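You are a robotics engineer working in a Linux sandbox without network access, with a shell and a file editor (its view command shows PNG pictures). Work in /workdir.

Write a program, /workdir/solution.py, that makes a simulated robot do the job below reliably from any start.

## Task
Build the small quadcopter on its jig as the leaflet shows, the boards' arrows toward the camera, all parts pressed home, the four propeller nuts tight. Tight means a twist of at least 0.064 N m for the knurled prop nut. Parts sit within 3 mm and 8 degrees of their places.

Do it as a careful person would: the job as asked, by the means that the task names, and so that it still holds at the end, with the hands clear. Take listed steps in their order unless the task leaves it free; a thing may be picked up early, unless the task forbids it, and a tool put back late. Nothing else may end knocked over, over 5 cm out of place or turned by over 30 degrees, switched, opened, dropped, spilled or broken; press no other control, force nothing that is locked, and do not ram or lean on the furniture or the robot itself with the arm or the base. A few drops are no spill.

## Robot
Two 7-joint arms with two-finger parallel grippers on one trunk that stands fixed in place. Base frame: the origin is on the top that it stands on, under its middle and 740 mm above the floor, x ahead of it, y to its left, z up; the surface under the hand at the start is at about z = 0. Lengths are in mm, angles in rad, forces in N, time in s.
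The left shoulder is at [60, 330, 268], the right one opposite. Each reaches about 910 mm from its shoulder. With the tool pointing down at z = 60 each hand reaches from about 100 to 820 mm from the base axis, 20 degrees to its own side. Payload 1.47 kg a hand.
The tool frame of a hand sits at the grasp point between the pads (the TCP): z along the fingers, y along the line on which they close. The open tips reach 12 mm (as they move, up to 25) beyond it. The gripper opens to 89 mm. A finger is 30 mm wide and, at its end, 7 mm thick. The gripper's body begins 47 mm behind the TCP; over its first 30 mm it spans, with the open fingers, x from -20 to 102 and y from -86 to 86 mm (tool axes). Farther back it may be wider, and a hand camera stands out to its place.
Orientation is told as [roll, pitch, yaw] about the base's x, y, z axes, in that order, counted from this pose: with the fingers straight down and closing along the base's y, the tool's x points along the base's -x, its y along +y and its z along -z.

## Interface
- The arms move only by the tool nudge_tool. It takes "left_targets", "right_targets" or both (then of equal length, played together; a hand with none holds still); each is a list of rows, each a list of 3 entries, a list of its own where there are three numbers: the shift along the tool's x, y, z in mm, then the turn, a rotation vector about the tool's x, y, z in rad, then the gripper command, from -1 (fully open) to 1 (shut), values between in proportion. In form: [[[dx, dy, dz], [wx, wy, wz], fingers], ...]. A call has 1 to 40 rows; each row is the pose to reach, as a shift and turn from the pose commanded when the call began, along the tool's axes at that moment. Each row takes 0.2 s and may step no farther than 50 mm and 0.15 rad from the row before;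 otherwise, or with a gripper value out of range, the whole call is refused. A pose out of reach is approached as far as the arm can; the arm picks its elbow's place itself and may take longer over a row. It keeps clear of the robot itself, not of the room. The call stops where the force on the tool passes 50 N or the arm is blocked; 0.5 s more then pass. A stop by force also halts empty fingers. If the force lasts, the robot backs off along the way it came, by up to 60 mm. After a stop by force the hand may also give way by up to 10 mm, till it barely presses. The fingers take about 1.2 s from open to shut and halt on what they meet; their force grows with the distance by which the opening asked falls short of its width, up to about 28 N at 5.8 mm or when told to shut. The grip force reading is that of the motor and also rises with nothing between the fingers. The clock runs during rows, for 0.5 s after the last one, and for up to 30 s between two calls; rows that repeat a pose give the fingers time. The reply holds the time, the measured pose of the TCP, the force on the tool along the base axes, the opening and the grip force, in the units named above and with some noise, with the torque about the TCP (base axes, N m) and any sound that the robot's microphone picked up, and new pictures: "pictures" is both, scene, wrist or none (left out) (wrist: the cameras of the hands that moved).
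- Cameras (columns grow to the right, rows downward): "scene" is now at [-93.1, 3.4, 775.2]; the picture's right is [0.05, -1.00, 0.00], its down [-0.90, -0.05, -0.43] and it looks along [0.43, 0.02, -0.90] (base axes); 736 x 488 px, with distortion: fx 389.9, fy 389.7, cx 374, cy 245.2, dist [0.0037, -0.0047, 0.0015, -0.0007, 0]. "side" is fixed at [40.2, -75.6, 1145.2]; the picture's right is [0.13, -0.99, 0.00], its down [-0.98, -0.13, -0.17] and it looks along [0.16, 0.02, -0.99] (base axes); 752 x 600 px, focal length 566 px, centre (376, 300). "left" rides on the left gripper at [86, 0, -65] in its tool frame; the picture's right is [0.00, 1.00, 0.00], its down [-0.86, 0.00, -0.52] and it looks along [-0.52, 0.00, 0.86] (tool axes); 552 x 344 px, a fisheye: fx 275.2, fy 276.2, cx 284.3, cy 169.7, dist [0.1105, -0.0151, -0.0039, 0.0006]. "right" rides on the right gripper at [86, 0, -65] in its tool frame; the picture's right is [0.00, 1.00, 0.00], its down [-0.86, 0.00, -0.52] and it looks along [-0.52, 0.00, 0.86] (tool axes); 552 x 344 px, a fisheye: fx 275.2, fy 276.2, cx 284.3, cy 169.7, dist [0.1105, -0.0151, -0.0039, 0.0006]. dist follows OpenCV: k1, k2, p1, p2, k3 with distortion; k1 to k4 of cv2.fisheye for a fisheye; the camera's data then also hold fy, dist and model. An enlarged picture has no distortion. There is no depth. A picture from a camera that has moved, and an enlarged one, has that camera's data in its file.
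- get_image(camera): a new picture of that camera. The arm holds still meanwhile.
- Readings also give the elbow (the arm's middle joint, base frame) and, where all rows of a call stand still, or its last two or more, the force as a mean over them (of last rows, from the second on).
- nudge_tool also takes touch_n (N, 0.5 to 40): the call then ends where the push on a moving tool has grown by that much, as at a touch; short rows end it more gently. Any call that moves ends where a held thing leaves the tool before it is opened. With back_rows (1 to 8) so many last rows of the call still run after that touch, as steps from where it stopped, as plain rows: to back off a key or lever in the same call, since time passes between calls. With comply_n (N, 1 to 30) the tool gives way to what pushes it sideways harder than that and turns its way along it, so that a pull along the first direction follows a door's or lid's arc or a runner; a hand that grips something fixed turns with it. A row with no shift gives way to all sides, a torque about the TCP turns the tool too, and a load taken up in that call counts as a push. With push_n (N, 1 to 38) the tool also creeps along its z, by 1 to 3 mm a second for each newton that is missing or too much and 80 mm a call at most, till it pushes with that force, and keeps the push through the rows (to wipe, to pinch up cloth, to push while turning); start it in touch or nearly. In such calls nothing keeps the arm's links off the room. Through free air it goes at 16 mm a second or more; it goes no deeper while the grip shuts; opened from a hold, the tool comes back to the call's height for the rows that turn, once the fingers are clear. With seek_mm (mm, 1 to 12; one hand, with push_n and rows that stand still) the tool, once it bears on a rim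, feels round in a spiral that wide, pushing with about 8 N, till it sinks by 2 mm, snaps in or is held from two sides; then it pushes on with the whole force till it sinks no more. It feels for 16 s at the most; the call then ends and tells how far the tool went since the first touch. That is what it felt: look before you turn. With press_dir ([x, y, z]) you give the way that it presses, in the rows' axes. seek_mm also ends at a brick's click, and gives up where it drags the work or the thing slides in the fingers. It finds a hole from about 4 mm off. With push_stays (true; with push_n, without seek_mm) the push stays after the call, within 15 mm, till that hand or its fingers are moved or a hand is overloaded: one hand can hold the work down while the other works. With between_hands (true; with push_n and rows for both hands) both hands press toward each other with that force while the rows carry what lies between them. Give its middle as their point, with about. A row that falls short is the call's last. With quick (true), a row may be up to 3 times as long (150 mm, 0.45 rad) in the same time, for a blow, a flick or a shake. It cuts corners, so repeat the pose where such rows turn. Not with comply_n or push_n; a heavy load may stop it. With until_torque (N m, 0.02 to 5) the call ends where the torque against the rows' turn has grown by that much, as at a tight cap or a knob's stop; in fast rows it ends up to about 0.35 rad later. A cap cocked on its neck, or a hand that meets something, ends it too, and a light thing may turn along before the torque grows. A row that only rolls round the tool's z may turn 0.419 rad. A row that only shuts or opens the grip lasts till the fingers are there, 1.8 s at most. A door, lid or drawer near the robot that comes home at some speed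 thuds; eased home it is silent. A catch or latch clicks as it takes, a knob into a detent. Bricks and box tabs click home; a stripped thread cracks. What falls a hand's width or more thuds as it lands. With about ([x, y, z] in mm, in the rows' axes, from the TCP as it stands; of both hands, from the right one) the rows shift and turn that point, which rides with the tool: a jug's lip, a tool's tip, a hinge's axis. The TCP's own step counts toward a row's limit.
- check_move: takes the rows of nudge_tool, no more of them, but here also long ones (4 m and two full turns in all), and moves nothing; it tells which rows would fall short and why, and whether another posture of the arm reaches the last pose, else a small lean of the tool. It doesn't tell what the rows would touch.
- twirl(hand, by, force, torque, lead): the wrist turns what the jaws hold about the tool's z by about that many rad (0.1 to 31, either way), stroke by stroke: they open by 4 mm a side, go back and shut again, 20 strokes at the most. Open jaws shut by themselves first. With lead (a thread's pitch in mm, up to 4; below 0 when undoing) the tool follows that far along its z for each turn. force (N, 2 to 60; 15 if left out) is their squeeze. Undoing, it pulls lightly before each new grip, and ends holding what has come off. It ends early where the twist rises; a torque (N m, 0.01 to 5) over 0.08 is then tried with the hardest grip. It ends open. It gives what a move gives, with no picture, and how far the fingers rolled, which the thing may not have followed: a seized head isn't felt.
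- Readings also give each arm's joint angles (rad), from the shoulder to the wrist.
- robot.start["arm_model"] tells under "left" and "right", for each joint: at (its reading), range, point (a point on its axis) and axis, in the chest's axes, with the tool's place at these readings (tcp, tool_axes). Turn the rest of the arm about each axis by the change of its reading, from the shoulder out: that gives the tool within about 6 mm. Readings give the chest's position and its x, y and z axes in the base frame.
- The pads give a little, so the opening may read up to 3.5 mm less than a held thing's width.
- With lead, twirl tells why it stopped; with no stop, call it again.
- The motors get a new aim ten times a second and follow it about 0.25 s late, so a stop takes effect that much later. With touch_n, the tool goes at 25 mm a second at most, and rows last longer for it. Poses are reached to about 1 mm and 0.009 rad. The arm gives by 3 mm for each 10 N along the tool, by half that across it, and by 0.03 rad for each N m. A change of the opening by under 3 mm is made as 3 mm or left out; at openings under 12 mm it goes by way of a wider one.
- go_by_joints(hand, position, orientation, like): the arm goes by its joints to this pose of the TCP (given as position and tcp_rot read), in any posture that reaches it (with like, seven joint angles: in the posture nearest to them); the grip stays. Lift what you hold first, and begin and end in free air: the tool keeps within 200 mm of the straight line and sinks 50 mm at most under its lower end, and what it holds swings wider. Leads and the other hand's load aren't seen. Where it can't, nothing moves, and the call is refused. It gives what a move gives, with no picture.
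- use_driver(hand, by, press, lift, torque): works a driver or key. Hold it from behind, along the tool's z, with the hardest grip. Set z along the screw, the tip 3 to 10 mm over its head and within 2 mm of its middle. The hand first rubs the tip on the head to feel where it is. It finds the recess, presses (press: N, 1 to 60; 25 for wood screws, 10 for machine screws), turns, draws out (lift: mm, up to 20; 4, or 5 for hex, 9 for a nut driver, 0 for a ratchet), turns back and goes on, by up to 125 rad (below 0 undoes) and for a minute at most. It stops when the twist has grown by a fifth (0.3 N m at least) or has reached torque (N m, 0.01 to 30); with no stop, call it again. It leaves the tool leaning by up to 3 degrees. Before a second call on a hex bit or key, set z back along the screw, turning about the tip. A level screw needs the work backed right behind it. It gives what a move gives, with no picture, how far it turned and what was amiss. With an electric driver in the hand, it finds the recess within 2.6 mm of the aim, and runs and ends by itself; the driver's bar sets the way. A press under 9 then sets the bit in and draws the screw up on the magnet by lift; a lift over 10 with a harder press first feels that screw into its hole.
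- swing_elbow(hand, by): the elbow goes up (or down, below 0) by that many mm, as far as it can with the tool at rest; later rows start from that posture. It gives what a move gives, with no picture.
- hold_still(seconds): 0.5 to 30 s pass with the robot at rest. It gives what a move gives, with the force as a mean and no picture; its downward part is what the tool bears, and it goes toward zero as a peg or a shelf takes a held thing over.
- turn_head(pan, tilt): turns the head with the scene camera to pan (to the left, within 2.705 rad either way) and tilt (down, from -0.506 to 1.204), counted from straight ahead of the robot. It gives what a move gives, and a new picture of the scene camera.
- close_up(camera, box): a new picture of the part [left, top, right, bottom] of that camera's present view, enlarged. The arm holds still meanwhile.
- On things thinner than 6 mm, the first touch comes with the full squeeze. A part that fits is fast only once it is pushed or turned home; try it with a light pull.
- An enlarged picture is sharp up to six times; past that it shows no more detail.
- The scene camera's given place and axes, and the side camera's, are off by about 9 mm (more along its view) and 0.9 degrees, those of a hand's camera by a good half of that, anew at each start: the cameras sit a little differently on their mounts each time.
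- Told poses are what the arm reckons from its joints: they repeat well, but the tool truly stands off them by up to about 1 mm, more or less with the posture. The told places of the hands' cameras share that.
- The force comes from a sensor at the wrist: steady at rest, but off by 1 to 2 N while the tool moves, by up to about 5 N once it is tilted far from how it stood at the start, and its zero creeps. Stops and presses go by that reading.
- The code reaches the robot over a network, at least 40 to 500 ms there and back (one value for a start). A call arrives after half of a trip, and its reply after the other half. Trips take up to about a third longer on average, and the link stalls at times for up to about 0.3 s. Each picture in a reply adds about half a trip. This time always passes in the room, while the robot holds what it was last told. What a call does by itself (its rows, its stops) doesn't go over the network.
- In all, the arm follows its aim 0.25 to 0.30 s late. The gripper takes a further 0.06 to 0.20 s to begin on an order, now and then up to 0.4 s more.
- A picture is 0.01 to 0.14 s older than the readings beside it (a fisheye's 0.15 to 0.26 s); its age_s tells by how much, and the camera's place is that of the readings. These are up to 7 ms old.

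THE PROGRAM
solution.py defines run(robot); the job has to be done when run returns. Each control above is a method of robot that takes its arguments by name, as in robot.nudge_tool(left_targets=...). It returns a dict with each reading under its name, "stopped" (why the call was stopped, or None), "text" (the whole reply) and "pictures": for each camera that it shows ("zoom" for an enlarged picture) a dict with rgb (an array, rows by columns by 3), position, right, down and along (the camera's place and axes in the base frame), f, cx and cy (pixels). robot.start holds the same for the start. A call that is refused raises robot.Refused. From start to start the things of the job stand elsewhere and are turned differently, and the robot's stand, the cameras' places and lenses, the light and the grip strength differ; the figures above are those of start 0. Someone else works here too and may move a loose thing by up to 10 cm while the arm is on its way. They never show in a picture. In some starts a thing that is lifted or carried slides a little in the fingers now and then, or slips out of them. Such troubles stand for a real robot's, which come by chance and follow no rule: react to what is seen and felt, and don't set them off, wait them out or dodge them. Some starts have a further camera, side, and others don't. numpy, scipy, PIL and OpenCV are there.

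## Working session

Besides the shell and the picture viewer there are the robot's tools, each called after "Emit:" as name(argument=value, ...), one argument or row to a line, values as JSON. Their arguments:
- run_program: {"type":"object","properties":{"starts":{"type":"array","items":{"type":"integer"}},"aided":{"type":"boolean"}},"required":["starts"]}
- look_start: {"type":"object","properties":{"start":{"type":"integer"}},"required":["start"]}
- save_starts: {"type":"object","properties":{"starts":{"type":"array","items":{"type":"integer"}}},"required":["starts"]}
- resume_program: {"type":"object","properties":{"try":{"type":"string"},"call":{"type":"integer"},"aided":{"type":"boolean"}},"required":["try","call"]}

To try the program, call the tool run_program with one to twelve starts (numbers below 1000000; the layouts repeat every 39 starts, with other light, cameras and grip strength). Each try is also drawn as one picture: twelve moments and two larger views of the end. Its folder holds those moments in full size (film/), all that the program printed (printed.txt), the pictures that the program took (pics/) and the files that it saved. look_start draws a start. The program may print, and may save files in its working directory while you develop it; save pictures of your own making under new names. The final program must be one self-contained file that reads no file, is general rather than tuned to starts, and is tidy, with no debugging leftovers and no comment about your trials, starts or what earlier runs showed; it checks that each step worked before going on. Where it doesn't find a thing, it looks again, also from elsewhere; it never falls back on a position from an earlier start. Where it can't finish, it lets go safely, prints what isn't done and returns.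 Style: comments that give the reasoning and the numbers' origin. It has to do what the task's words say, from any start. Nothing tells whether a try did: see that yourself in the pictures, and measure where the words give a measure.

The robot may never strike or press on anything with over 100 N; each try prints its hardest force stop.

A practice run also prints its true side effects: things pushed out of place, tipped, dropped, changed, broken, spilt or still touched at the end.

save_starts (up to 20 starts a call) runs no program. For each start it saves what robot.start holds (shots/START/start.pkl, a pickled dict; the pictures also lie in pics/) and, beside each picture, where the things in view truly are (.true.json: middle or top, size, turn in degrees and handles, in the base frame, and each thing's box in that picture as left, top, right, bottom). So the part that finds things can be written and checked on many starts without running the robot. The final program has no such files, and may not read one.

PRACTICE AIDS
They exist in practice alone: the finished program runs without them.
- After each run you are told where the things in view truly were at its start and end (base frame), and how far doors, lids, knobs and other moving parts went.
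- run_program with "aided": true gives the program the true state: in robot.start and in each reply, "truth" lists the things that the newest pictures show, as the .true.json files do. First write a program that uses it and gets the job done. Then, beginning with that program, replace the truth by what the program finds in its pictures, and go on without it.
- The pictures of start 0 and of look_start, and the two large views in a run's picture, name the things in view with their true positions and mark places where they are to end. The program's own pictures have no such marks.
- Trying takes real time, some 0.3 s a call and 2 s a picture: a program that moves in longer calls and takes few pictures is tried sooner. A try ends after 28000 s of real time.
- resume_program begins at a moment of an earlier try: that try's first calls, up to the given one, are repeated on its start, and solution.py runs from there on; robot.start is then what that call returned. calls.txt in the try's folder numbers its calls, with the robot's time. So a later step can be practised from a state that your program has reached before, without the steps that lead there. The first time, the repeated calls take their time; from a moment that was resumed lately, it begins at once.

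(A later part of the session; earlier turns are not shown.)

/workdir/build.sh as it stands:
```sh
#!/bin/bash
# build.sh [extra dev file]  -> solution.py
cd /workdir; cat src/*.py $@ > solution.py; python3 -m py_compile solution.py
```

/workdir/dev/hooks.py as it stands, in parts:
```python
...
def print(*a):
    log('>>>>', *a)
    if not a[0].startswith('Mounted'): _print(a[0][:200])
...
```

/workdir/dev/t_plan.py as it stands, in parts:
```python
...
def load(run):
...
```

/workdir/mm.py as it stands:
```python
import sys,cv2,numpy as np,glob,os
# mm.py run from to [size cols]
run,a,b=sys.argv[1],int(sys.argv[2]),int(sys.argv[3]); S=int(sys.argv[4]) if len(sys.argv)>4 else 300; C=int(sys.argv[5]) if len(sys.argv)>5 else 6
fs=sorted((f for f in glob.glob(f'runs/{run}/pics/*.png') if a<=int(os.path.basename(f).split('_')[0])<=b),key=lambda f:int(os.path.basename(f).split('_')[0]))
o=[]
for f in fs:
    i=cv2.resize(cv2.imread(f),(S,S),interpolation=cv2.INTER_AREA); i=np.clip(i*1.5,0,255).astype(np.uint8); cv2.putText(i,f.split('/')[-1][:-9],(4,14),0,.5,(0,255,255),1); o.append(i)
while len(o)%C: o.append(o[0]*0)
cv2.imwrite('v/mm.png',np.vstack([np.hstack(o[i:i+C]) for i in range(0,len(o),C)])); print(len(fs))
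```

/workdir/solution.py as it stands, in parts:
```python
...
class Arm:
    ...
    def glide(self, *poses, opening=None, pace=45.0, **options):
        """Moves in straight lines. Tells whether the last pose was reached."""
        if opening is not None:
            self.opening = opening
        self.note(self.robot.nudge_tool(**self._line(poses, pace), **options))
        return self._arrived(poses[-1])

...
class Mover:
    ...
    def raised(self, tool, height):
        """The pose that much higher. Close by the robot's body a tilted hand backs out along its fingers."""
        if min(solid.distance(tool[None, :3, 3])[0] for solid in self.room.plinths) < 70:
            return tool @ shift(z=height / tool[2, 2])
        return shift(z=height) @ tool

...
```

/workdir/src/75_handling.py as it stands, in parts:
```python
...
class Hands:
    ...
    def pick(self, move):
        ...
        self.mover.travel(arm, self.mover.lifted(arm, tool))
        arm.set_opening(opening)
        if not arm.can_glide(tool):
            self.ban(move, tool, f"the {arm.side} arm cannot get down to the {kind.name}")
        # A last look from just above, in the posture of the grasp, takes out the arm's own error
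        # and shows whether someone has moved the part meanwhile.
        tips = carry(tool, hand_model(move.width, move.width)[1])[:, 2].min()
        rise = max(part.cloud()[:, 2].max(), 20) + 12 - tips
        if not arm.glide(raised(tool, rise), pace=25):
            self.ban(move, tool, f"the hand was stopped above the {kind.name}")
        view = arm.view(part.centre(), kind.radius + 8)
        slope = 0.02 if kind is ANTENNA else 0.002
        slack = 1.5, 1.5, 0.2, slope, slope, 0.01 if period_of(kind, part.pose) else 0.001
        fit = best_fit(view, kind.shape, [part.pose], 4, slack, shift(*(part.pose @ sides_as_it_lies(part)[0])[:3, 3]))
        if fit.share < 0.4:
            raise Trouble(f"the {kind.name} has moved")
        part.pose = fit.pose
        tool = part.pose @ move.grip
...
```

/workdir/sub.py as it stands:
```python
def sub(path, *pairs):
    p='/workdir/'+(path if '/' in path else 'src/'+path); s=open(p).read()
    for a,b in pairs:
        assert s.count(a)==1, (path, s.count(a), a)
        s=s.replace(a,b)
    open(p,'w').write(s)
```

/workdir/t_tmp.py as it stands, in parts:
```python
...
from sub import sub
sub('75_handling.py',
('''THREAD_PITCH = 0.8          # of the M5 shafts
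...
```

Emit:
run_program(
  starts=[286,290,294,302,306,299],
)

```text
start 286: the program ran to its end; ended at 1862 s after 868 calls; force stops 0; side effects: none; picture: runs/036_start286/film.png
truly, at the start (base frame, mm): speed control board middle [271.0, -106.0, 5.0], turned -56.0 degrees; flight control board middle [320.0, 97.0, 5.0], turned -2.0 degrees; video board middle [294.0, 34.0, 5.0], turned -69.0 degrees; orange propeller middle [465.0, 73.0, 20.0], turned -13.0 degrees; teal propeller middle [443.0, -24.0, 20.0], turned -13.0 degrees; orange propeller middle [432.0, -73.0, 20.0], turned -13.0 degrees; teal propeller middle [454.0, 25.0, 20.0], turned -13.0 degrees; camera middle [204.0, 253.0, 11.0], turned 113.0 degrees; receiver middle [144.0, 61.0, 6.0], turned -97.0 degrees; battery deck middle [618.0, 508.0, 7.0], turned -6.0 degrees; small battery middle [528.0, 172.0, 12.0], turned 167.0 degrees; antenna middle [280.0, -6.0, 7.0], turned -62.0 degrees; propeller guard middle [302.0, 462.0, 15.0], turned -74.0 degrees; knurled prop nut middle [379.0, 132.0, 7.0], turned -75.0 degrees; propeller guard middle [351.0, 587.0, 15.0], turned -167.0 degrees; knurled prop nut middle [272.0, 346.0, 7.0], turned -8.0 degrees
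truly, at the end (base frame, mm): speed control board middle [395.0, 263.0, 29.0], turned -103.0 degrees; flight control board middle [395.0, 263.0, 38.0], turned -103.0 degrees; video board middle [395.0, 263.0, 47.0], turned -103.0 degrees; orange propeller middle [351.0, 340.0, 42.0], turned -102.0 degrees; teal propeller middle [468.0, 314.0, 42.0], turned -104.0 degrees; orange propeller middle [439.0, 186.0, 42.0], turned -102.0 degrees; teal propeller middle [322.0, 212.0, 42.0], turned -104.0 degrees; camera middle [326.0, 279.0, 32.0], turned -103.0 degrees; receiver middle [453.0, 250.0, 30.0], turned 77.0 degrees; battery deck middle [395.0, 263.0, 65.0], turned 77.0 degrees; small battery middle [395.0, 263.0, 74.0], turned -103.0 degrees; antenna middle [481.0, 244.0, 54.0], turned 168.0 degrees; propeller guard middle [439.0, 186.0, 36.0], turned -103.0 degrees; knurled prop nut middle [322.0, 212.0, 53.0], turned -90.0 degrees; propeller guard middle [468.0, 314.0, 36.0], turned 167.0 degrees; knurled prop nut middle [439.0, 186.0, 53.0], turned 44.0 degrees
Mounted: speed control board at x 0, y 0 of the frame.
Mounted: flight control board at x 0, y 0 of the frame.
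Mounted: video board at x 0, y 0 of the frame.
Mounted: receiver at x -60, y 0 of the frame.
Trying anew: the camera has moved.
Looking on: the camera is not where it was seen.
The camera did not go down; leading it on anew.
The camera did not go down; leading it on anew.
Mounted: camera at x 66, y 0 of the frame.
Mounted: antenna at x -88, y 0 of the frame.
Mounted: guard at x 60, y 66 of the frame.
Mounted: guard at x 60, y -66 of the frame.
Mounted: guard at x -60, y -66 of the frame.
Mounted: guard at x -60, y 66 of the frame.
Mounted: teal propeller at x 60, y 66 of the frame.
Mounted: orange propeller at x 60, y -66 of the frame.
Mounted: teal propeller at x -60, y -66 of the frame.
Mounted: orange propeller at x -60, y 66 of the frame.
Mounted: nut at x 60, y 66 of the frame.
Mounted: nut at x 60, y -66 of the frame.
Mounted: nut at x -60, y -66 of the frame.
Mounted: nut at x -60, y 66 of the frame.
Mounted: deck at x 0, y 0 of the frame.
Mounted: battery at x 0, y 0 of the frame.

start 290: the program ran to its end; ended at 1938 s after 885 calls; force stops 0; side effects: none; picture: runs/036_start290/film.png
truly, at the start (base frame, mm): speed control board middle [349.0, -103.0, 5.0], turned -66.0 degrees; flight control board middle [224.0, 160.0, 5.0], turned -81.0 degrees; video board middle [145.0, 263.0, 5.0], turned -116.0 degrees; orange propeller middle [453.0, 38.0, 20.0], turned 2.0 degrees; teal propeller middle [456.0, -62.0, 20.0], turned 2.0 degrees; orange propeller middle [457.0, -112.0, 20.0], turned 2.0 degrees; teal propeller middle [454.0, -12.0, 20.0], turned 2.0 degrees; camera middle [175.0, 51.0, 11.0], turned 13.0 degrees; receiver middle [201.0, 234.0, 6.0], turned -81.0 degrees; battery deck middle [610.0, 504.0,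 7.0], turned -7.0 degrees; small battery middle [501.0, 117.0, 12.0], turned -175.0 degrees; antenna middle [198.0, -13.0, 7.0], turned 84.0 degrees; propeller guard middle [368.0, 479.0, 15.0], turned -91.0 degrees; knurled prop nut middle [314.0, 90.0, 7.0], turned 89.0 degrees; propeller guard middle [291.0, 615.0, 15.0], turned -25.0 degrees; knurled prop nut middle [326.0, 38.0, 7.0], turned -101.0 degrees
truly, at the end (base frame, mm): speed control board middle [395.0, 263.0, 29.0], turned -103.0 degrees; flight control board middle [395.0, 263.0, 38.0], turned -103.0 degrees; video board middle [395.0, 263.0, 47.0], turned -103.0 degrees; orange propeller middle [351.0, 341.0, 42.0], turned 79.0 degrees; teal propeller middle [468.0, 315.0, 42.0], turned 76.0 degrees; orange propeller middle [439.0, 186.0, 42.0], turned 79.0 degrees; teal propeller middle [322.0, 213.0, 42.0], turned 76.0 degrees; camera middle [326.0, 279.0, 32.0], turned -103.0 degrees; receiver middle [454.0, 250.0, 30.0], turned 77.0 degrees; battery deck middle [395.0, 264.0, 65.0], turned 77.0 degrees; small battery middle [395.0, 264.0, 74.0], turned -103.0 degrees; antenna middle [481.0, 244.0, 54.0], turned -87.0 degrees; propeller guard middle [468.0, 315.0, 36.0], turned 168.0 degrees; knurled prop nut middle [322.0, 212.0, 53.0], turned 92.0 degrees; propeller guard middle [439.0, 186.0, 36.0], turned -105.0 degrees; knurled prop nut middle [351.0, 341.0, 53.0], turned -109.0 degrees
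Mounted: speed control board at x 0, y 0 of the frame.
Trying anew: the fingers missed the flight control board.
Looking on: the flight control board cannot be made out.
Mounted: flight control board at x 0, y 0 of the frame.
Mounted: video board at x 0, y 0 of the frame.
Mounted: receiver at x -60, y 0 of the frame.
Mounted: camera at x 66, y 0 of the frame.
Mounted: antenna at x -88, y 0 of the frame.
Mounted: guard at x 60, y 66 of the frame.
Mounted: guard at x 60, y -66 of the frame.
Mounted: guard at x -60, y -66 of the frame.
Mounted: guard at x -60, y 66 of the frame.
Mounted: teal propeller at x 60, y 66 of the frame.
Mounted: orange propeller at x 60, y -66 of the frame.
Mounted: teal propeller at x -60, y -66 of the frame.
Mounted: orange propeller at x -60, y 66 of the frame.
Mounted: nut at x 60, y 66 of the frame.
Mounted: nut at x 60, y -66 of the frame.
Mounted: nut at x -60, y -66 of the frame.
Mounted: nut at x -60, y 66 of the frame.
Mounted: deck at x 0, y 0 of the frame.
Mounted: battery at x 0, y 0 of the frame.

start 294: the program ran to its end; ended at 2408 s after 1189 calls; force stops 0; side effects: none; picture: runs/036_start294/film.png
truly, at the start (base frame, mm): speed control board middle [192.0, 89.0, 5.0], turned 163.0 degrees; flight control board middle [273.0, -96.0, 5.0], turned 6.0 degrees; video board middle [161.0, -143.0, 5.0], turned -129.0 degrees; orange propeller middle [415.0, -127.0, 20.0], turned -13.0 degrees; teal propeller middle [393.0, -224.0, 20.0], turned -13.0 degrees; orange propeller middle [382.0, -273.0, 20.0], turned -13.0 degrees; teal propeller middle [404.0, -175.0, 20.0], turned -13.0 degrees; camera middle [244.0, -157.0, 11.0], turned -64.0 degrees; receiver middle [274.0, -216.0, 6.0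], turned -103.0 degrees; battery deck middle [568.0, 294.0, 7.0], turned -1.0 degrees; small battery middle [478.0, -28.0, 12.0], turned 167.0 degrees; antenna middle [180.0, -98.0, 7.0], turned 86.0 degrees; propeller guard middle [243.0, 257.0, 15.0], turned -123.0 degrees; knurled prop nut middle [144.0, -198.0, 7.0], turned -29.0 degrees; propeller guard middle [239.0, 410.0, 15.0], turned -174.0 degrees; knurled prop nut middle [252.0, -302.0, 7.0], turned -136.0 degrees
truly, at the end (base frame, mm): speed control board middle [344.0, 63.0, 29.0], turned -103.0 degrees; flight control board middle [344.0, 63.0, 38.0], turned -103.0 degrees; video board middle [344.0, 63.0, 47.0], turned -103.0 degrees; orange propeller middle [301.0, 141.0, 42.0], turned -100.0 degrees; teal propeller middle [417.0, 114.0, 42.0], turned -105.0 degrees; orange propeller middle [388.0, -14.0, 42.0], turned -103.0 degrees; teal propeller middle [271.0, 13.0, 42.0], turned -105.0 degrees; camera middle [275.0, 79.0, 32.0], turned -103.0 degrees; receiver middle [403.0, 50.0, 30.0], turned -103.0 degrees; battery deck middle [344.0, 63.0, 65.0], turned -103.0 degrees; small battery middle [344.0, 63.0, 74.0], turned -103.0 degrees; antenna middle [430.0, 44.0, 54.0], turned -162.0 degrees; propeller guard middle [417.0, 114.0, 36.0], turned 76.0 degrees; knurled prop nut middle [388.0, -14.0, 53.0], turned -21.0 degrees; propeller guard middle [388.0, -14.0, 36.0], turned -105.0 degrees; knurled prop nut middle [300.0, 141.0, 53.0], turned -124.0 degrees
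Mounted: speed control board at x 0, y 0 of the frame.
Mounted: flight control board at x 0, y 0 of the frame.
Mounted: video board at x 0, y 0 of the frame.
Trying anew: the left hand was stopped on its way up.
The receiver has fallen out of the fingers.
The receiver did not go down; leading it on anew.
The receiver did not go down; leading it on anew.
Mounted: receiver at x -60, y 0 of the frame.
The camera did not go down; leading it on anew.
The camera did not go down; leading it on anew.
Mounted: camera at x 66, y 0 of the frame.
Mounted: antenna at x -88, y 0 of the frame.
Mounted: guard at x 60, y 66 of the frame.
Mounted: guard at x 60, y -66 of the frame.
Mounted: guard at x -60, y -66 of the frame.
Mounted: guard at x -60, y 66 of the frame.
Mounted: teal propeller at x 60, y 66 of the frame.
Mounted: orange propeller at x 60, y -66 of the frame.
Mounted: teal propeller at x -60, y -66 of the frame.
Mounted: orange propeller at x -60, y 66 of the frame.
Mounted: nut at x 60, y 66 of the frame.
Trying anew: the left hand did not get through.
The nut has fallen out of the fingers.
Mounted: nut at x 60, y -66 of the frame.
Looking on: the nut cannot be made out.
Mounted: nut at x -60, y -66 of the frame.
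Mounted: nut at x -60, y 66 of the frame.
Mounted: deck at x 0, y 0 of the frame.
Trying anew: the left hand did not get through.
The battery has fallen out of the fingers.
Trying anew: the battery has moved.
Mounted: battery at x 0, y 0 of the frame.

start 302: the program ran to its end; ended at 2068 s after 1076 calls; force stops 0; side effects: none; picture: runs/036_start302/film.png
truly, at the start (base frame, mm): speed control board middle [-2.0, -217.0, 5.0], turned -104.0 degrees; flight control board middle [191.0, -251.0, 5.0], turned -122.0 degrees; video board middle [104.0, 31.0, 5.0], turned 76.0 degrees; orange propeller middle [405.0, -88.0, 20.0], turned -13.0 degrees; teal propeller middle [383.0, -185.0, 20.0], turned -13.0 degrees; orange propeller middle [372.0, -234.0, 20.0], turned -13.0 degrees; teal propeller middle [394.0, -137.0, 20.0], turned -13.0 degrees; camera middle [326.0, -21.0, 11.0], turned 91.0 degrees; receiver middle [215.0, -111.0, 6.0], turned -178.0 degrees; battery deck middle [553.0, 332.0, 7.0], turned -21.0 degrees; small battery middle [478.0, 22.0, 12.0], turned 167.0 degrees; antenna middle [302.0, -308.0, 7.0], turned 42.0 degrees; propeller guard middle [227.0, 321.0, 15.0], turned -127.0 degrees; knurled prop nut middle [127.0, 123.0, 7.0], turned 67.0 degrees; propeller guard middle [277.0, 468.0, 15.0], turned 41.0 degrees; knurled prop nut middle [444.0, -349.0, 7.0], turned 57.0 degrees
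truly, at the end (base frame, mm): speed control board middle [344.0, 113.0, 29.0], turned -103.0 degrees; flight control board middle [344.0, 113.0, 38.0], turned -103.0 degrees; video board middle [344.0, 113.0, 47.0], turned -103.0 degrees; orange propeller middle [300.0, 190.0, 42.0], turned 79.0 degrees; teal propeller middle [272.0, 62.0, 42.0], turned 77.0 degrees; orange propeller middle [389.0, 36.0, 42.0], turned 80.0 degrees; teal propeller middle [417.0, 164.0, 42.0], turned 76.0 degrees; camera middle [276.0, 128.0, 32.0], turned -103.0 degrees; receiver middle [403.0, 100.0, 30.0], turned -103.0 degrees; battery deck middle [344.0, 113.0, 65.0], turned 78.0 degrees; small battery middle [344.0, 113.0, 74.0], turned -102.0 degrees; antenna middle [430.0, 94.0, 54.0], turned -105.0 degrees; propeller guard middle [417.0, 165.0, 36.0], turned -104.0 degrees; knurled prop nut middle [417.0, 165.0, 53.0], turned 70.0 degrees; propeller guard middle [389.0, 36.0, 36.0], turned 78.0 degrees; knurled prop nut middle [389.0, 36.0, 53.0], turned 103.0 degrees
Trying another view: the right hand did not get through.
Mounted: speed control board at x 0, y 0 of the frame.
Mounted: flight control board at x 0, y 0 of the frame.
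Mounted: video board at x 0, y 0 of the frame.
The receiver did not go down; leading it on anew.
Mounted: receiver at x -60, y 0 of the frame.
Mounted: camera at x 66, y 0 of the frame.
Trying anew: the left hand did not get through.
Mounted: antenna at x -88, y 0 of the frame.
Mounted: guard at x 60, y 66 of the frame.
Mounted: guard at x 60, y -66 of the frame.
Mounted: guard at x -60, y -66 of the frame.
Trying anew: the guard has moved.
Looking on: the guard is not where it was seen.
Mounted: guard at x -60, y 66 of the frame.
Mounted: teal propeller at x 60, y 66 of the frame.
Mounted: orange propeller at x 60, y -66 of the frame.
Mounted: teal propeller at x -60, y -66 of the frame.
Mounted: orange propeller at x -60, y 66 of the frame.
Mounted: nut at x 60, y 66 of the frame.
Mounted: nut at x 60, y -66 of the frame.
Mounted: nut at x -60, y -66 of the frame.
Mounted: nut at x -60, y 66 of the frame.
Mounted: deck at x 0, y 0 of the frame.
Mounted: battery at x 0, y 0 of the frame.

start 306: the program ran to its end; ended at 1998 s after 1016 calls; force stops 0; side effects: none; picture: runs/036_start306/film.png
truly, at the start (base frame, mm): speed control board middle [253.0, -87.0, 5.0], turned -34.0 degrees; flight control board middle [146.0, -215.0, 5.0], turned -10.0 degrees; video board middle [94.0, -38.0, 5.0], turned 15.0 degrees; orange propeller middle [415.0, -77.0, 20.0], turned -13.0 degrees; teal propeller middle [393.0, -174.0, 20.0], turned -13.0 degrees; orange propeller middle [382.0, -223.0, 20.0], turned -13.0 degrees; teal propeller middle [404.0, -125.0, 20.0], turned -13.0 degrees; camera middle [188.0, 222.0, 11.0], turned -2.0 degrees; receiver middle [251.0, -23.0, 6.0], turned 164.0 degrees; battery deck middle [470.0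, 331.0, 7.0], turned -77.0 degrees; small battery middle [478.0, 22.0, 12.0], turned 167.0 degrees; antenna middle [449.0, -337.0, 7.0], turned -40.0 degrees; propeller guard middle [278.0, 314.0, 15.0], turned -22.0 degrees; knurled prop nut middle [385.0, -13.0, 7.0], turned -106.0 degrees; propeller guard middle [348.0, 467.0, 15.0], turned -109.0 degrees; knurled prop nut middle [201.0, -175.0, 7.0], turned -143.0 degrees
truly, at the end (base frame, mm): speed control board middle [345.0, 113.0, 29.0], turned -103.0 degrees; flight control board middle [345.0, 114.0, 38.0], turned -103.0 degrees; video board middle [345.0, 113.0, 47.0], turned -103.0 degrees; orange propeller middle [301.0, 191.0, 42.0], turned -100.0 degrees; teal propeller middle [418.0, 164.0, 42.0], turned -104.0 degrees; orange propeller middle [388.0, 36.0, 42.0], turned -102.0 degrees; teal propeller middle [272.0, 63.0, 42.0], turned -105.0 degrees; camera middle [276.0, 129.0, 32.0], turned -103.0 degrees; receiver middle [403.0, 100.0, 30.0], turned 77.0 degrees; battery deck middle [345.0, 114.0, 65.0], turned 77.0 degrees; small battery middle [345.0, 114.0, 74.0], turned -103.0 degrees; antenna middle [431.0, 94.0, 54.0], turned -93.0 degrees; propeller guard middle [301.0, 191.0, 36.0], turned -12.0 degrees; knurled prop nut middle [272.0, 62.0, 53.0], turned -111.0 degrees; propeller guard middle [389.0, 36.0, 36.0], turned 167.0 degrees; knurled prop nut middle [418.0, 165.0, 53.0], turned -150.0 degrees
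Mounted: speed control board at x 0, y 0 of the frame.
Mounted: flight control board at x 0, y 0 of the frame.
Mounted: video board at x 0, y 0 of the frame.
Mounted: receiver at x -60, y 0 of the frame.
Mounted: camera at x 66, y 0 of the frame.
Trying anew: the right hand was stopped on its way up.
The antenna has fallen out of the fingers.
Mounted: antenna at x -88, y 0 of the frame.
Mounted: guard at x 60, y 66 of the frame.
Mounted: guard at x 60, y -66 of the frame.
Mounted: guard at x -60, y -66 of the frame.
Trying anew: the left hand did not get through.
The nut has fallen out of the fingers.
Mounted: guard at x -60, y 66 of the frame.
Mounted: teal propeller at x 60, y 66 of the frame.
Mounted: orange propeller at x 60, y -66 of the frame.
Mounted: teal propeller at x -60, y -66 of the frame.
Mounted: orange propeller at x -60, y 66 of the frame.
Mounted: nut at x 60, y 66 of the frame.
Mounted: nut at x 60, y -66 of the frame.
Mounted: nut at x -60, y -66 of the frame.
Mounted: nut at x -60, y 66 of the frame.
Mounted: deck at x 0, y 0 of the frame.
Mounted: battery at x 0, y 0 of the frame.

start 299: the program ran to its end; ended at 2384 s after 1263 calls; force stops 1, the hardest at 50 N; side effects: none; picture: runs/036_start299/film.png
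truly, at the start (base frame, mm): speed control board middle [131.0, 198.0, 5.0], turned 102.0 degrees; flight control board middle [264.0, -292.0, 5.0], turned 164.0 degrees; video board middle [107.0, 93.0, 5.0], turned -58.0 degrees; orange propeller middle [418.0, -68.0, 20.0], turned -13.0 degrees; teal propeller middle [396.0, -166.0, 20.0], turned -13.0 degrees; orange propeller middle [385.0, -215.0, 20.0], turned -13.0 degrees; teal propeller middle [407.0, -117.0, 20.0], turned -13.0 degrees; camera middle [525.0, -209.0, 11.0], turned 44.0 degrees; receiver middle [203.0, -35.0, 6.0], turned -173.0 degrees; battery deck middle [554.0, 329.0, 7.0], turned -11.0 degrees; small battery middle [172.0, -222.0, 12.0], turned 34.0 degrees; antenna middle [202.0, -108.0, 7.0], turned -179.0 degrees; propeller guard middle [275.0, 289.0, 15.0], turned -105.0 degrees; knurled prop nut middle [450.0, -354.0, 7.0], turned -88.0 degrees; propeller guard middle [244.0, 476.0, 15.0], turned 40.0 degrees; knurled prop nut middle [83.0, -156.0, 7.0], turned 167.0 degrees
truly, at the end (base frame, mm): speed control board middle [345.0, 113.0, 29.0], turned -103.0 degrees; flight control board middle [345.0, 113.0, 38.0], turned -103.0 degrees; video board middle [345.0, 113.0, 47.0], turned -103.0 degrees; orange propeller middle [301.0, 190.0, 42.0], turned 77.0 degrees; teal propeller middle [418.0, 164.0, 42.0], turned 76.0 degrees; orange propeller middle [388.0, 35.0, 42.0], turned 78.0 degrees; teal propeller middle [272.0, 62.0, 42.0], turned 76.0 degrees; camera middle [276.0, 129.0, 32.0], turned -103.0 degrees; receiver middle [403.0, 100.0, 30.0], turned -103.0 degrees; battery deck middle [345.0, 113.0, 65.0], turned -103.0 degrees; small battery middle [345.0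, 113.0, 74.0], turned -103.0 degrees; antenna middle [431.0, 94.0, 54.0], turned -103.0 degrees; propeller guard middle [418.0, 164.0, 36.0], turned -102.0 degrees; knurled prop nut middle [301.0, 191.0, 53.0], turned -41.0 degrees; propeller guard middle [389.0, 35.0, 36.0], turned -12.0 degrees; knurled prop nut middle [418.0, 164.0, 53.0], turned 120.0 degrees
Mounted: speed control board at x 0, y 0 of the frame.
Mounted: flight control board at x 0, y 0 of the frame.
Mounted: video board at x 0, y 0 of the frame.
Looking on: the receiver cannot be made out.
Mounted: receiver at x -60, y 0 of the frame.
Trying anew: the hand was stopped above the camera.
Trying anew: the fingers met something beside the camera.
Trying anew: the fingers met something beside the camera.
Trying anew: the fingers met something beside the camera.
The camera did not go down; leading it on anew.
The camera did not go down; leading it on anew.
Mounted: camera at x 66, y 0 of the frame.
The antenna did not go down; leading it on anew.
Mounted: antenna at x -88, y 0 of the frame.
Mounted: guard at x 60, y 66 of the frame.
Mounted: guard at x 60, y -66 of the frame.
Mounted: guard at x -60, y -66 of the frame.
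Mounted: guard at x -60, y 66 of the frame.
Mounted: teal propeller at x 60, y 66 of the frame.
Mounted: orange propeller at x 60, y -66 of the frame.
Mounted: teal propeller at x -60, y -66 of the frame.
Mounted: orange propeller at x -60, y 66 of the frame.
Trying anew: the fingers missed the nut.
Looking on: the nut cannot be made out.
Mounted: nut at x 60, y 66 of the frame.
Mounted: nut at x 60, y -66 of the frame.
Mounted: nut at x -60, y -66 of the frame.
Mounted: nut at x -60, y 66 of the frame.
Mounted: deck at x 0, y 0 of the frame.
Trying anew: the left hand did not get through.
Trying anew: the left hand did not get through.
Trying anew: the left hand did not get through.
Mounted: battery at x 0, y 0 of the frame.
```

```bash
cd /workdir && cmp solution.py v/solution_plain_036.py && cmp solution.py runs/036_start299/solution.py && echo same; python3 - <<'EOF'
import json,glob,os
fs=sorted(glob.glob('/workdir/runs/036_start299/pics/*zoom.json'),key=lambda f:int(os.path.basename(f).split('_')[0]))
for f in fs:
    n=int(os.path.basename(f).split('_')[0])
    if 250<n<640:
        j=json.load(open(f)); print(n, [round(x) for x in j['position']], round(j['f']), end=' | ')
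EOF
```

```text
same
253 [134, 88, 158] 1750 | 261 [64, 89, 200] 523 | 262 [64, 89, 200] 2059 | 267 [64, 89, 122] 2012 | 276 [318, 119, 140] 1065 | 281 [320, 120, 140] 1126 | 295 [389, -154, 200] 594 | 296 [389, -154, 200] 2059 | 320 [337, 49, 225] 451 | 323 [458, 112, 224] 504 | 325 [294, 216, 225] 504 | 327 [287, 81, 224] 451 | 335 [611, -210, 200] 495 | 336 [611, -210, 200] 2059 | 348 [576, -276, 147] 1878 | 353 [551, -235, 198] 1036 | 356 [390, -154, 200] 1382 | 364 [557, -130, 199] 1158 | 365 [557, -130, 200] 492 | 373 [514, -204, 171] 1740 | 378 [609, -209, 200] 1164 | 382 [443, -177, 200] 1164 | 385 [490, -290, 200] 1161 | 386 [490, -290, 200] 492 | 393 [450, -135, 116] 1670 | 398 [523, -123, 200] 1166 | 402 [490, -289, 200] 1163 | 404 [609, -210, 200] 1162 | 405 [609, -210, 200] 493 | 412 [503, -138, 141] 1656 | 420 [366, -81, 135] 1319 | 433 [207, -83, 200] 1208 | 435 [373, -116, 200] 1215 | 437 [326, -3, 200] 1214 | 438 [326, -4, 200] 518 | 444 [379, -56, 122] 1688 | 452 [365, 109, 143] 1083 | 456 [364, 108, 144] 1084 | 460 [366, 108, 144] 1089 | 466 [363, 108, 143] 1147 | 477 [282, -140, 199] 525 | 478 [283, -139, 200] 1398 | 480 [117, -109, 199] 1384 | 494 [208, -127, 168] 1068 | 504 [369, -20, 112] 668 | 508 [369, -22, 107] 659 | 511 [369, -23, 79] 799 | 515 [369, -23, 119] 913 | 530 [445, 74, 200] 650 | 531 [445, 74, 200] 1344 | 540 [371, 331, 133] 800 | 549 [354, 87, 145] 601 | 553 [354, 88, 128] 649 | 566 [478, 488, 199] 508 | 567 [478, 488, 199] 1066 | 572 [486, 459, 132] 796 | 581 [360, 254, 145] 599 | 585 [360, 255, 129] 653 | 599 [380, 392, 199] 582 | 600 [380, 392, 199] 1229 | 605 [337, 350, 132] 797 | 614 [475, 228, 145] 596 | 619 [476, 227, 125] 634 | 633 [-94, 18, 777] 1094 | 634 [-94, 18, 777] 1097 | 635 [-94, 18, 777] 1099 | 636 [-94, 18, 777]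 1094 | 637 [-94, 18, 777] 1097 | 638 [-94, 18, 777] 1100 | 639 [-94, 18, 777] 1091 | 
```

View /workdir/runs/036_start299/film.png

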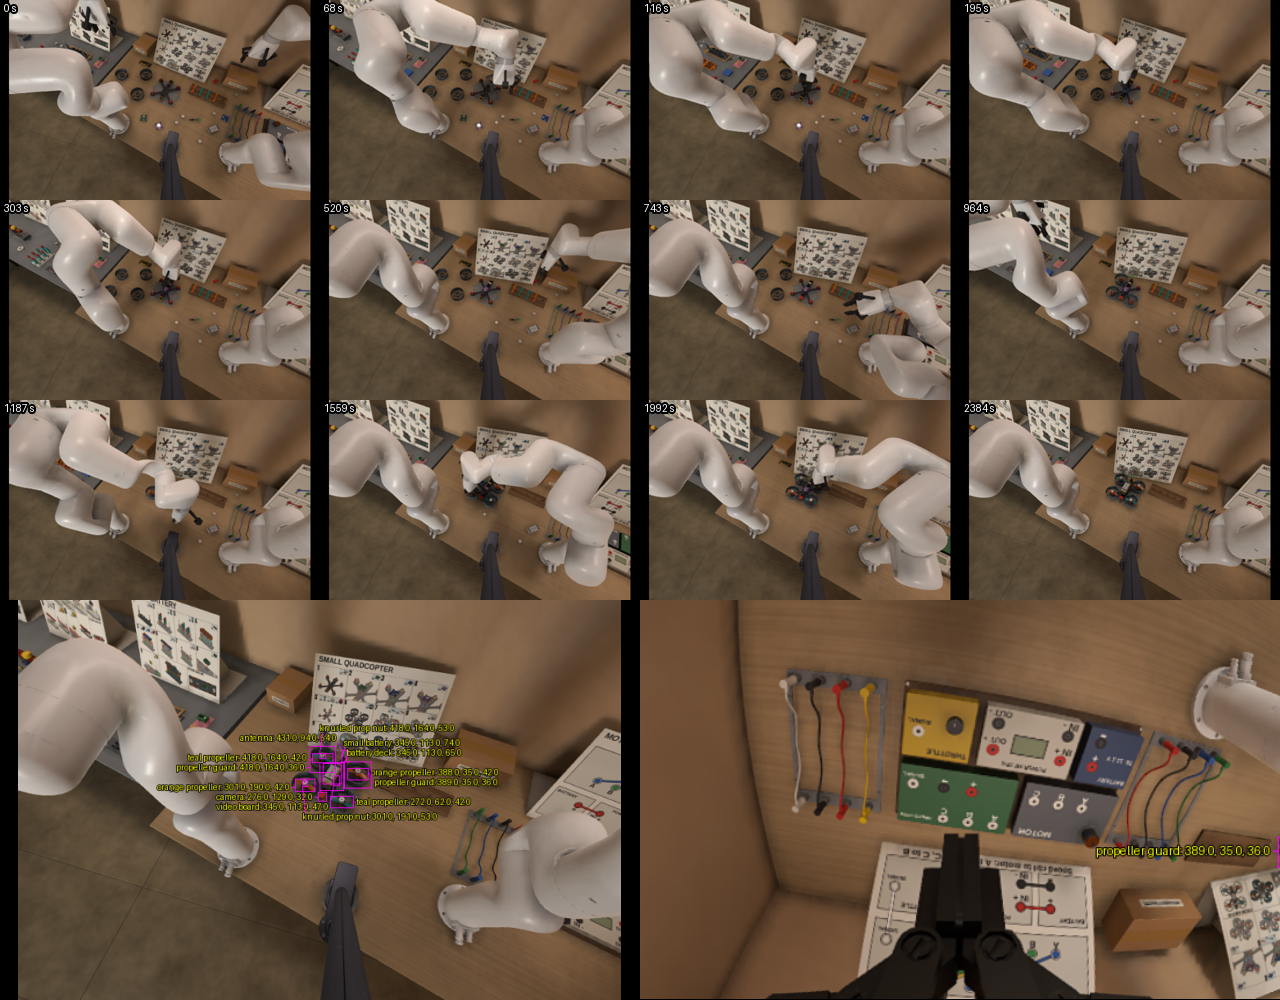

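```bash
cd /workdir && python3 mm.py 036_start299 335 420 300 6; awk '$4!="check_move"{printf "%s %s %s | ", $1,$2,$4}' runs/036_start299/calls.txt | tr '|' '\n' | awk '$2>400 && $2<640 {printf "%s %s %s | ", $1,$2,$3}'; grep -v "^Mounted" runs/036_start299/printed.txt
```

```text
19
315 401.0 nudge_tool | 316 402.9 nudge_tool | 317 402.9 close_up | 318 407.0 go_by_joints | 319 408.3 nudge_tool | 320 408.3 close_up | 321 411.0 go_by_joints | 322 414.1 go_by_joints | 323 417.3 go_by_joints | 324 420.7 go_by_joints | 325 423.1 go_by_joints | 326 424.4 go_by_joints | 327 424.5 close_up | 328 454.5 close_up | 329 461.9 nudge_tool | 330 464.4 go_by_joints | 331 467.2 go_by_joints | 332 468.6 nudge_tool | 334 469.8 nudge_tool | 335 469.9 close_up | 336 470.8 nudge_tool | 337 471.9 nudge_tool | 338 473.4 nudge_tool | 339 476.6 go_by_joints | 340 476.6 close_up | 341 478.0 nudge_tool | 342 481.9 go_by_joints | 343 482.0 close_up | 344 488.5 go_by_joints | 345 489.8 go_by_joints | 346 489.8 close_up | 347 519.9 close_up | 348 532.2 go_by_joints | 349 533.5 go_by_joints | 350 534.7 nudge_tool | 352 536.0 nudge_tool | 353 536.0 close_up | 354 536.9 nudge_tool | 355 537.9 nudge_tool | 356 539.2 nudge_tool | 357 540.6 go_by_joints | 358 540.7 close_up | 359 545.9 go_by_joints | 360 547.4 go_by_joints | 361 547.5 close_up | 362 550.8 go_by_joints | 363 550.8 close_up | 364 580.9 close_up | 365 590.9 go_by_joints | 366 592.2 go_by_joints | 367 593.4 nudge_tool | 369 594.6 nudge_tool | 370 594.7 close_up | 371 595.6 nudge_tool | 372 598.2 nudge_tool | 373 599.4 nudge_tool | 374 600.6 nudge_tool | 375 601.9 nudge_tool | 376 606.0 go_by_joints | 377 609.8 nudge_tool | 378 609.8 close_up | 379 611.1 nudge_tool | 380 614.1 nudge_tool | 381 614.9 nudge_tool | 382 616.1 nudge_tool | 383 617.3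 nudge_tool | 384 618.8 nudge_tool | 385 620.0 nudge_tool | 386 622.2 go_by_joints | 387 624.5 go_by_joints | 388 628.2 go_by_joints | 389 631.9 go_by_joints | 390 631.9 close_up | 391 636.2 go_by_joints | 392 636.2 close_up | 393 639.2 go_by_joints | 394 639.2 close_up | Looking on: the receiver cannot be made out.
Trying anew: the hand was stopped above the camera.
Trying anew: the fingers met something beside the camera.
Trying anew: the fingers met something beside the camera.
Trying anew: the fingers met something beside the camera.
The camera did not go down; leading it on anew.
The camera did not go down; leading it on anew.
The antenna did not go down; leading it on anew.
Trying anew: the fingers missed the nut.
Looking on: the nut cannot be made out.
Trying anew: the left hand did not get through.
Trying anew: the left hand did not get through.
Trying anew: the left hand did not get through.
```

View /workdir/v/mm.png

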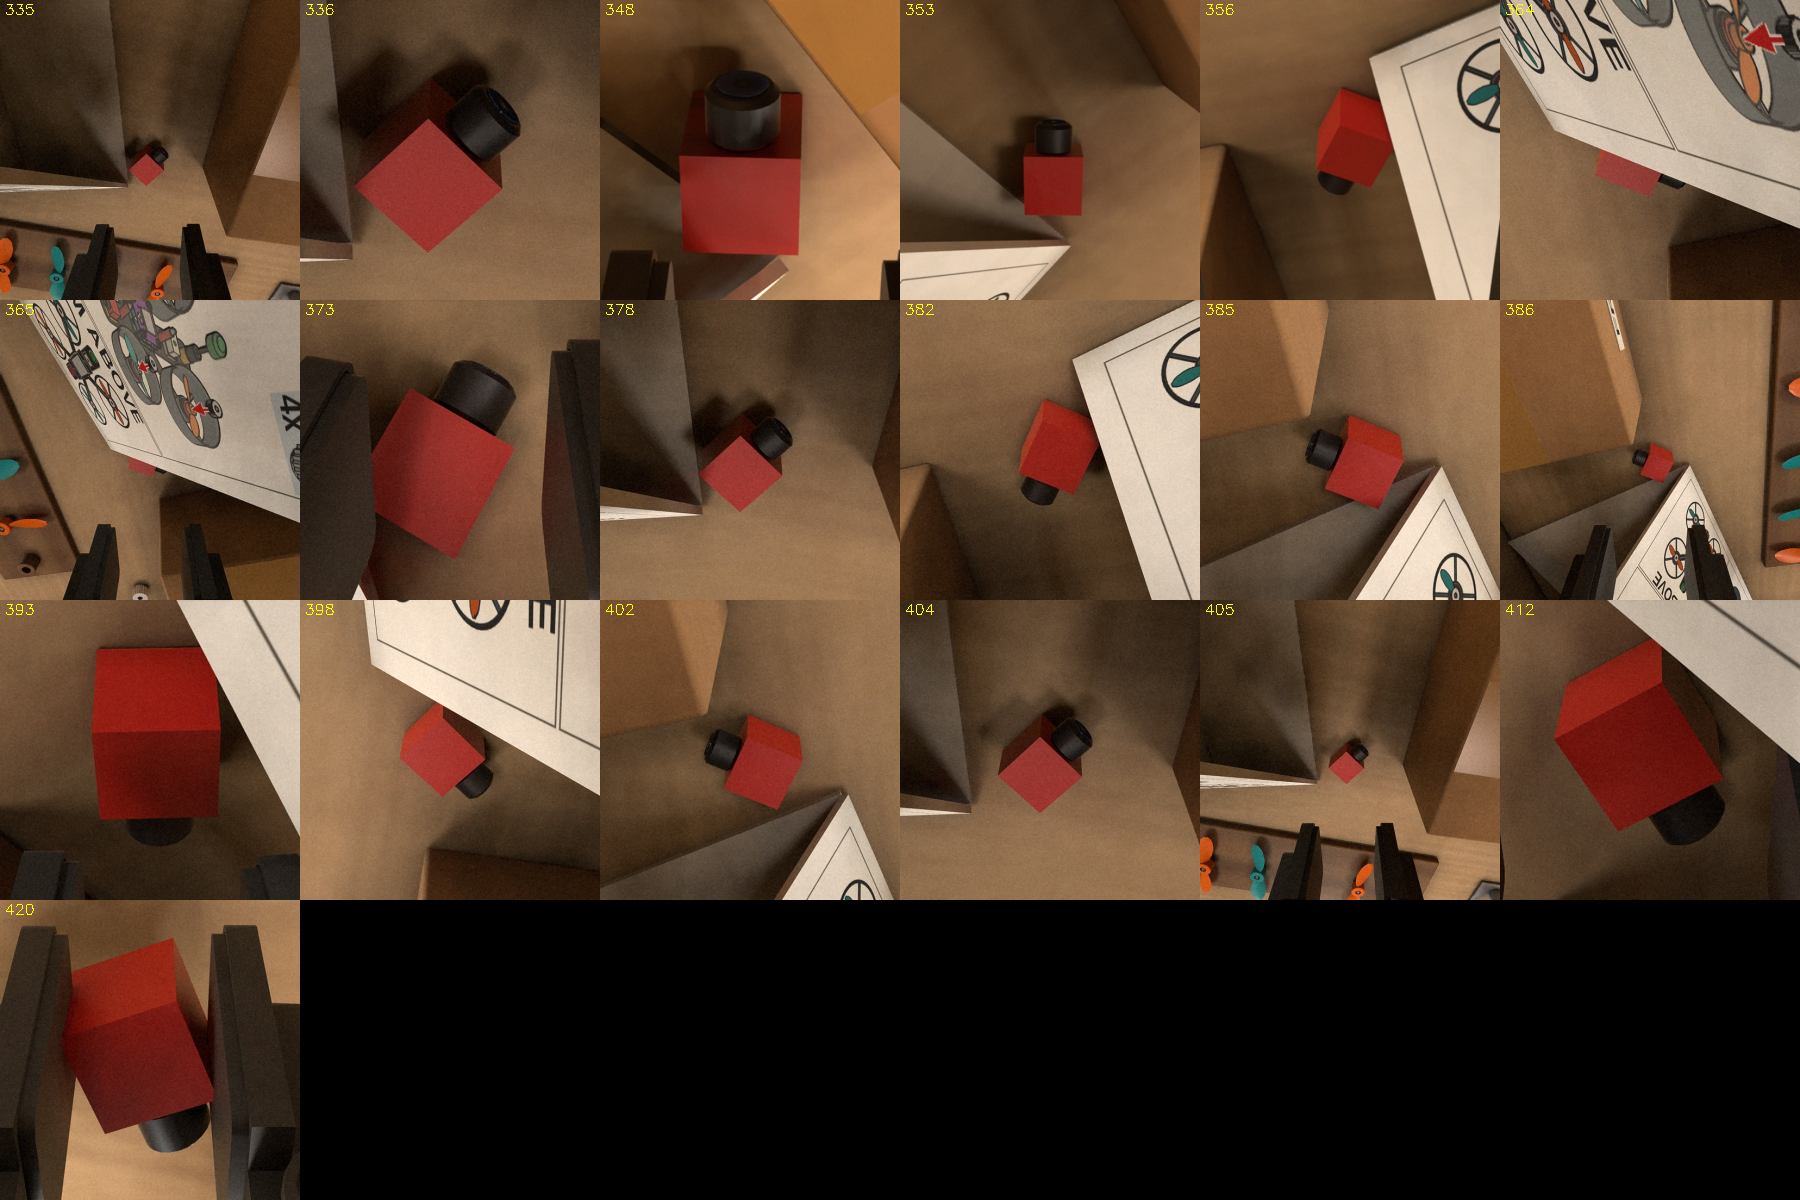

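```bash
cd /workdir && awk '$4!="check_move" && $2>335 && $2<403 {printf "%s %s %s | ", $1,$2,$4}' runs/036_start299/calls.txt; echo; echo; awk '$4!="check_move" && $2>2150 {printf "%s %s %s | ", $1,$2,$4}' runs/036_start299/calls.txt; echo; head -3 runs/036_start299/calls.txt; ls runs/036_start299; sed -n 120,168p src/50_arm.py
```

```text
284 338.4 go_by_joints | 285 340.8 go_by_joints | 286 342.3 go_by_joints | 287 342.3 close_up | 288 345.1 go_by_joints | 289 345.1 close_up | 290 347.7 go_by_joints | 291 347.7 close_up | 292 350.4 go_by_joints | 293 350.5 close_up | 294 367.9 go_by_joints | 295 369.5 nudge_tool | 297 370.8 nudge_tool | 298 372.1 nudge_tool | 299 373.9 go_by_joints | 300 373.9 close_up | 301 374.3 close_up | 302 382.2 go_by_joints | 303 384.2 go_by_joints | 304 386.2 go_by_joints | 305 388.7 go_by_joints | 306 391.0 go_by_joints | 307 392.8 go_by_joints | 308 394.7 go_by_joints | 309 396.1 nudge_tool | 311 397.5 nudge_tool | 312 397.5 close_up | 313 398.5 nudge_tool | 314 399.6 nudge_tool | 315 401.0 nudge_tool | 316 402.9 nudge_tool | 317 402.9 close_up | 

1080 2151.8 nudge_tool | 1081 2153.2 nudge_tool | 1082 2154.4 nudge_tool | 1083 2155.6 nudge_tool | 1084 2161.8 go_by_joints | 1085 2163.4 nudge_tool | 1086 2163.5 close_up | 1087 2173.5 nudge_tool | 1088 2177.0 nudge_tool | 1089 2178.0 nudge_tool | 1090 2179.2 nudge_tool | 1091 2179.3 close_up | 1092 2180.4 nudge_tool | 1093 2181.4 nudge_tool | 1094 2182.8 nudge_tool | 1095 2184.2 nudge_tool | 1096 2186.3 nudge_tool | 1097 2187.5 nudge_tool | 1098 2188.7 nudge_tool | 1099 2189.9 nudge_tool | 1100 2191.5 nudge_tool | 1101 2192.7 nudge_tool | 1102 2199.2 go_by_joints | 1103 2200.8 nudge_tool | 1104 2200.9 close_up | 1105 2201.3 close_up | 1122 2210.8 go_by_joints | 1123 2217.6 go_by_joints | 1124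 2219.2 go_by_joints | 1125 2225.8 go_by_joints | 1126 2232.5 go_by_joints | 1127 2233.7 go_by_joints | 1128 2240.5 go_by_joints | 1129 2247.6 go_by_joints | 1130 2248.7 go_by_joints | 1131 2255.3 go_by_joints | 1132 2262.3 go_by_joints | 1133 2262.4 close_up | 1134 2262.8 close_up | 1152 2269.3 go_by_joints | 1153 2272.7 go_by_joints | 1154 2273.9 go_by_joints | 1155 2276.2 go_by_joints | 1156 2279.3 go_by_joints | 1157 2282.6 go_by_joints | 1158 2284.5 go_by_joints | 1159 2286.2 go_by_joints | 1160 2286.2 close_up | 1161 2286.7 close_up | 1174 2291.0 go_by_joints | 1175 2292.5 go_by_joints | 1176 2293.8 go_by_joints | 1177 2295.2 go_by_joints | 1178 2298.3 go_by_joints | 1179 2301.6 go_by_joints | 1180 2304.8 go_by_joints | 1181 2306.8 go_by_joints | 1182 2308.0 nudge_tool | 1183 2309.4 nudge_tool | 1184 2309.4 close_up | 1185 2309.9 close_up | 1190 2313.0 go_by_joints | 1191 2314.2 nudge_tool | 1193 2315.5 nudge_tool | 1194 2315.6 close_up | 1195 2316.5 nudge_tool | 1196 2318.5 nudge_tool | 1197 2320.5 nudge_tool | 1198 2321.7 nudge_tool | 1199 2322.9 nudge_tool | 1200 2324.7 go_by_joints | 1201 2328.6 nudge_tool | 1202 2328.6 close_up | 1203 2329.7 nudge_tool | 1204 2332.5 nudge_tool | 1205 2333.3 nudge_tool | 1206 2334.5 nudge_tool | 1207 2335.8 nudge_tool | 1208 2337.2 nudge_tool | 1209 2338.2 nudge_tool | 1210 2338.3 close_up | 1211 2338.6 close_up | 1212 2341.8 go_by_joints | 1213 2343.2 nudge_tool | 1215 2344.5 nudge_tool | 1216 2344.6 close_up | 1217 2345.5 nudge_tool | 1218 2347.5 nudge_tool | 1219 2348.9 nudge_tool | 1220 2350.1 nudge_tool | 1221 2351.3 nudge_tool | 1222 2354.4 go_by_joints | 1223 2355.8 nudge_tool | 1224 2355.8 close_up | 1225 2357.7 nudge_tool | 1226 2361.5 nudge_tool | 1227 2362.5 nudge_tool | 1228 2363.8 nudge_tool | 1229 2363.8 close_up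 | 1230 2364.8 nudge_tool | 1231 2365.8 nudge_tool | 1232 2367.3 nudge_tool | 1233 2368.1 nudge_tool | 1234 2370.1 nudge_tool | 1235 2371.3 nudge_tool | 1236 2372.5 nudge_tool | 1237 2373.7 nudge_tool | 1238 2375.1 nudge_tool | 1239 2376.4 nudge_tool | 1240 2377.7 nudge_tool | 1241 2380.3 go_by_joints | 1242 2382.7 go_by_joints | 1243 2383.7 nudge_tool | 
1 1.1 s nudge_tool
2 3.2 s go_by_joints
3 5.0 s nudge_tool
calls.txt
film
film.png
pics
printed.txt
solution.py
        self.q = np.array(reply[self.side + "_joint angles"])
        self.width = reply[self.side + "_grip_width"]
        self.squeeze = reply[self.side + "_gripper_force"]
        self.force = np.array(reply[self.side + "_ft_force"])
        self.twist = reply[self.side + "_wrist_torque"][2]
        self.heard_snap |= "heard: snap" in reply["text"]
        return reply

    def _rows(self, steps, opening):
        grip = float(np.clip(1 - 2 * opening / FULL_OPENING, -1, 1))
        return {self.side + "_targets": [[step[:3].tolist(), step[3:].tolist(), grip] for step in steps]}

    def _line(self, poses, pace):
        """Rows along straight lines through the poses, at most pace mm and 0.14 rad apart."""
        steps, last, back = [], self.aim, inverse(self.aim)
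        for pose in poses:
            step = as_step(inverse(last) @ pose)
            count = int(max(1, np.ceil(np.linalg.norm(step[:3]) / pace), np.ceil(np.linalg.norm(step[3:]) / 0.14)))
            count = min(count, 40 // len(poses))
            steps += [as_step(back @ last @ as_pose(step * i / count)) for i in range(1, count + 1)]
            last = pose
        return self._rows(steps, self.opening)

    def can_glide(self, pose):
        return "fall short" not in self.robot.check_move(**self._line([pose], 1000))["text"]

    def is_allowed(self, pose, opening):
        """Whether the robot's own check finds any posture for the pose."""
        key = round(opening), *np.rint(pose[:3] * [20, 20, 20, 0.3]).ravel()
        if key not in self.allowed:
            text = self.robot.check_move(**self._rows([as_step(inverse(self.aim) @ pose)], opening))["text"]
            self.allowed[key] = "no clear posture" not in text
        return self.allowed[key]

    def _arrived(self, pose):
        """Tells whether a move reached the pose, and works out what is commanded now.

        A stop leaves that on the move's line. An arm that presses stands off it, by up to 0.7 mm
        for each newton; one that is off without pressing has fallen short and stays where it is.
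        """
        line, way = (pose - self.aim)[:3, 3], (self.pose - self.aim)[:3, 3]
        if self.reply["stopped"]:
            pose = self.aim @ as_pose(as_step(inverse(self.aim) @ pose) * (way @ line) / max(line @ line, 1.0))
        off = as_step(inverse(pose) @ self.pose)
        give = 0.0 if self.reply["stopped"] else np.linalg.norm(self.force)
        near = np.linalg.norm(off[:3]) < 3 + 0.8 * give and np.linalg.norm(off[3:]) < 0.03 + 0.003 * give
        self.aim = pose if near else self.pose
        return near and not self.reply["stopped"]
```

```bash
cd /workdir && python3 - <<'EOF'
from sub import sub
sub('75_handling.py',
('''        if not arm.glide(raised(tool, rise), pace=25):
''','''        # The leaflet and the boxes are only known to some millimetres, so the hand feels its way down.
        if not arm.glide(raised(tool, rise), pace=5, touch_n=8):
'''))
EOF
./build.sh && python3 -m py_compile solution.py && cp solution.py v/solution_plain_037.py && diff v/solution_plain_036.py solution.py; grep -n -i "open(\|pickle\|runs/\|start [0-9]\|trial\|debug\|truth" solution.py; sed -n 1,40p solution.py
```

```text
2285c2285,2286
<         if not arm.glide(raised(tool, rise), pace=25):
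---
>         # The leaflet and the boxes are only known to some millimetres, so the hand feels its way down.
>         if not arm.glide(raised(tool, rise), pace=5, touch_n=8):
import collections
import contextlib
import copy
import functools
import heapq
import itertools

import cv2
import numpy as np
from scipy import ndimage, spatial
from scipy.optimize import least_squares
from scipy.spatial.transform import Rotation

# ---------------------------------------------------------------------------------------------
# Poses: 4x4 matrices, lengths in mm.
# ---------------------------------------------------------------------------------------------

FINGERS_DOWN = np.diag([-1.0, 1.0, -1.0, 1.0])      # the tool's axes at roll = pitch = yaw = 0


def shift(x=0.0, y=0.0, z=0.0):
    pose = np.eye(4)
    pose[:3, 3] = x, y, z
    return pose


def turn(x=0.0, y=0.0, z=0.0):
    """The pose turned by this rotation vector."""
    pose = np.eye(4)
    pose[:3, :3] = cv2.Rodrigues(np.array([x, y, z], float))[0]
    return pose


def inverse(pose):
    back = np.eye(4)
    back[:3, :3] = pose[:3, :3].T
    back[:3, 3] = -pose[:3, :3].T @ pose[:3, 3]
    return back
```

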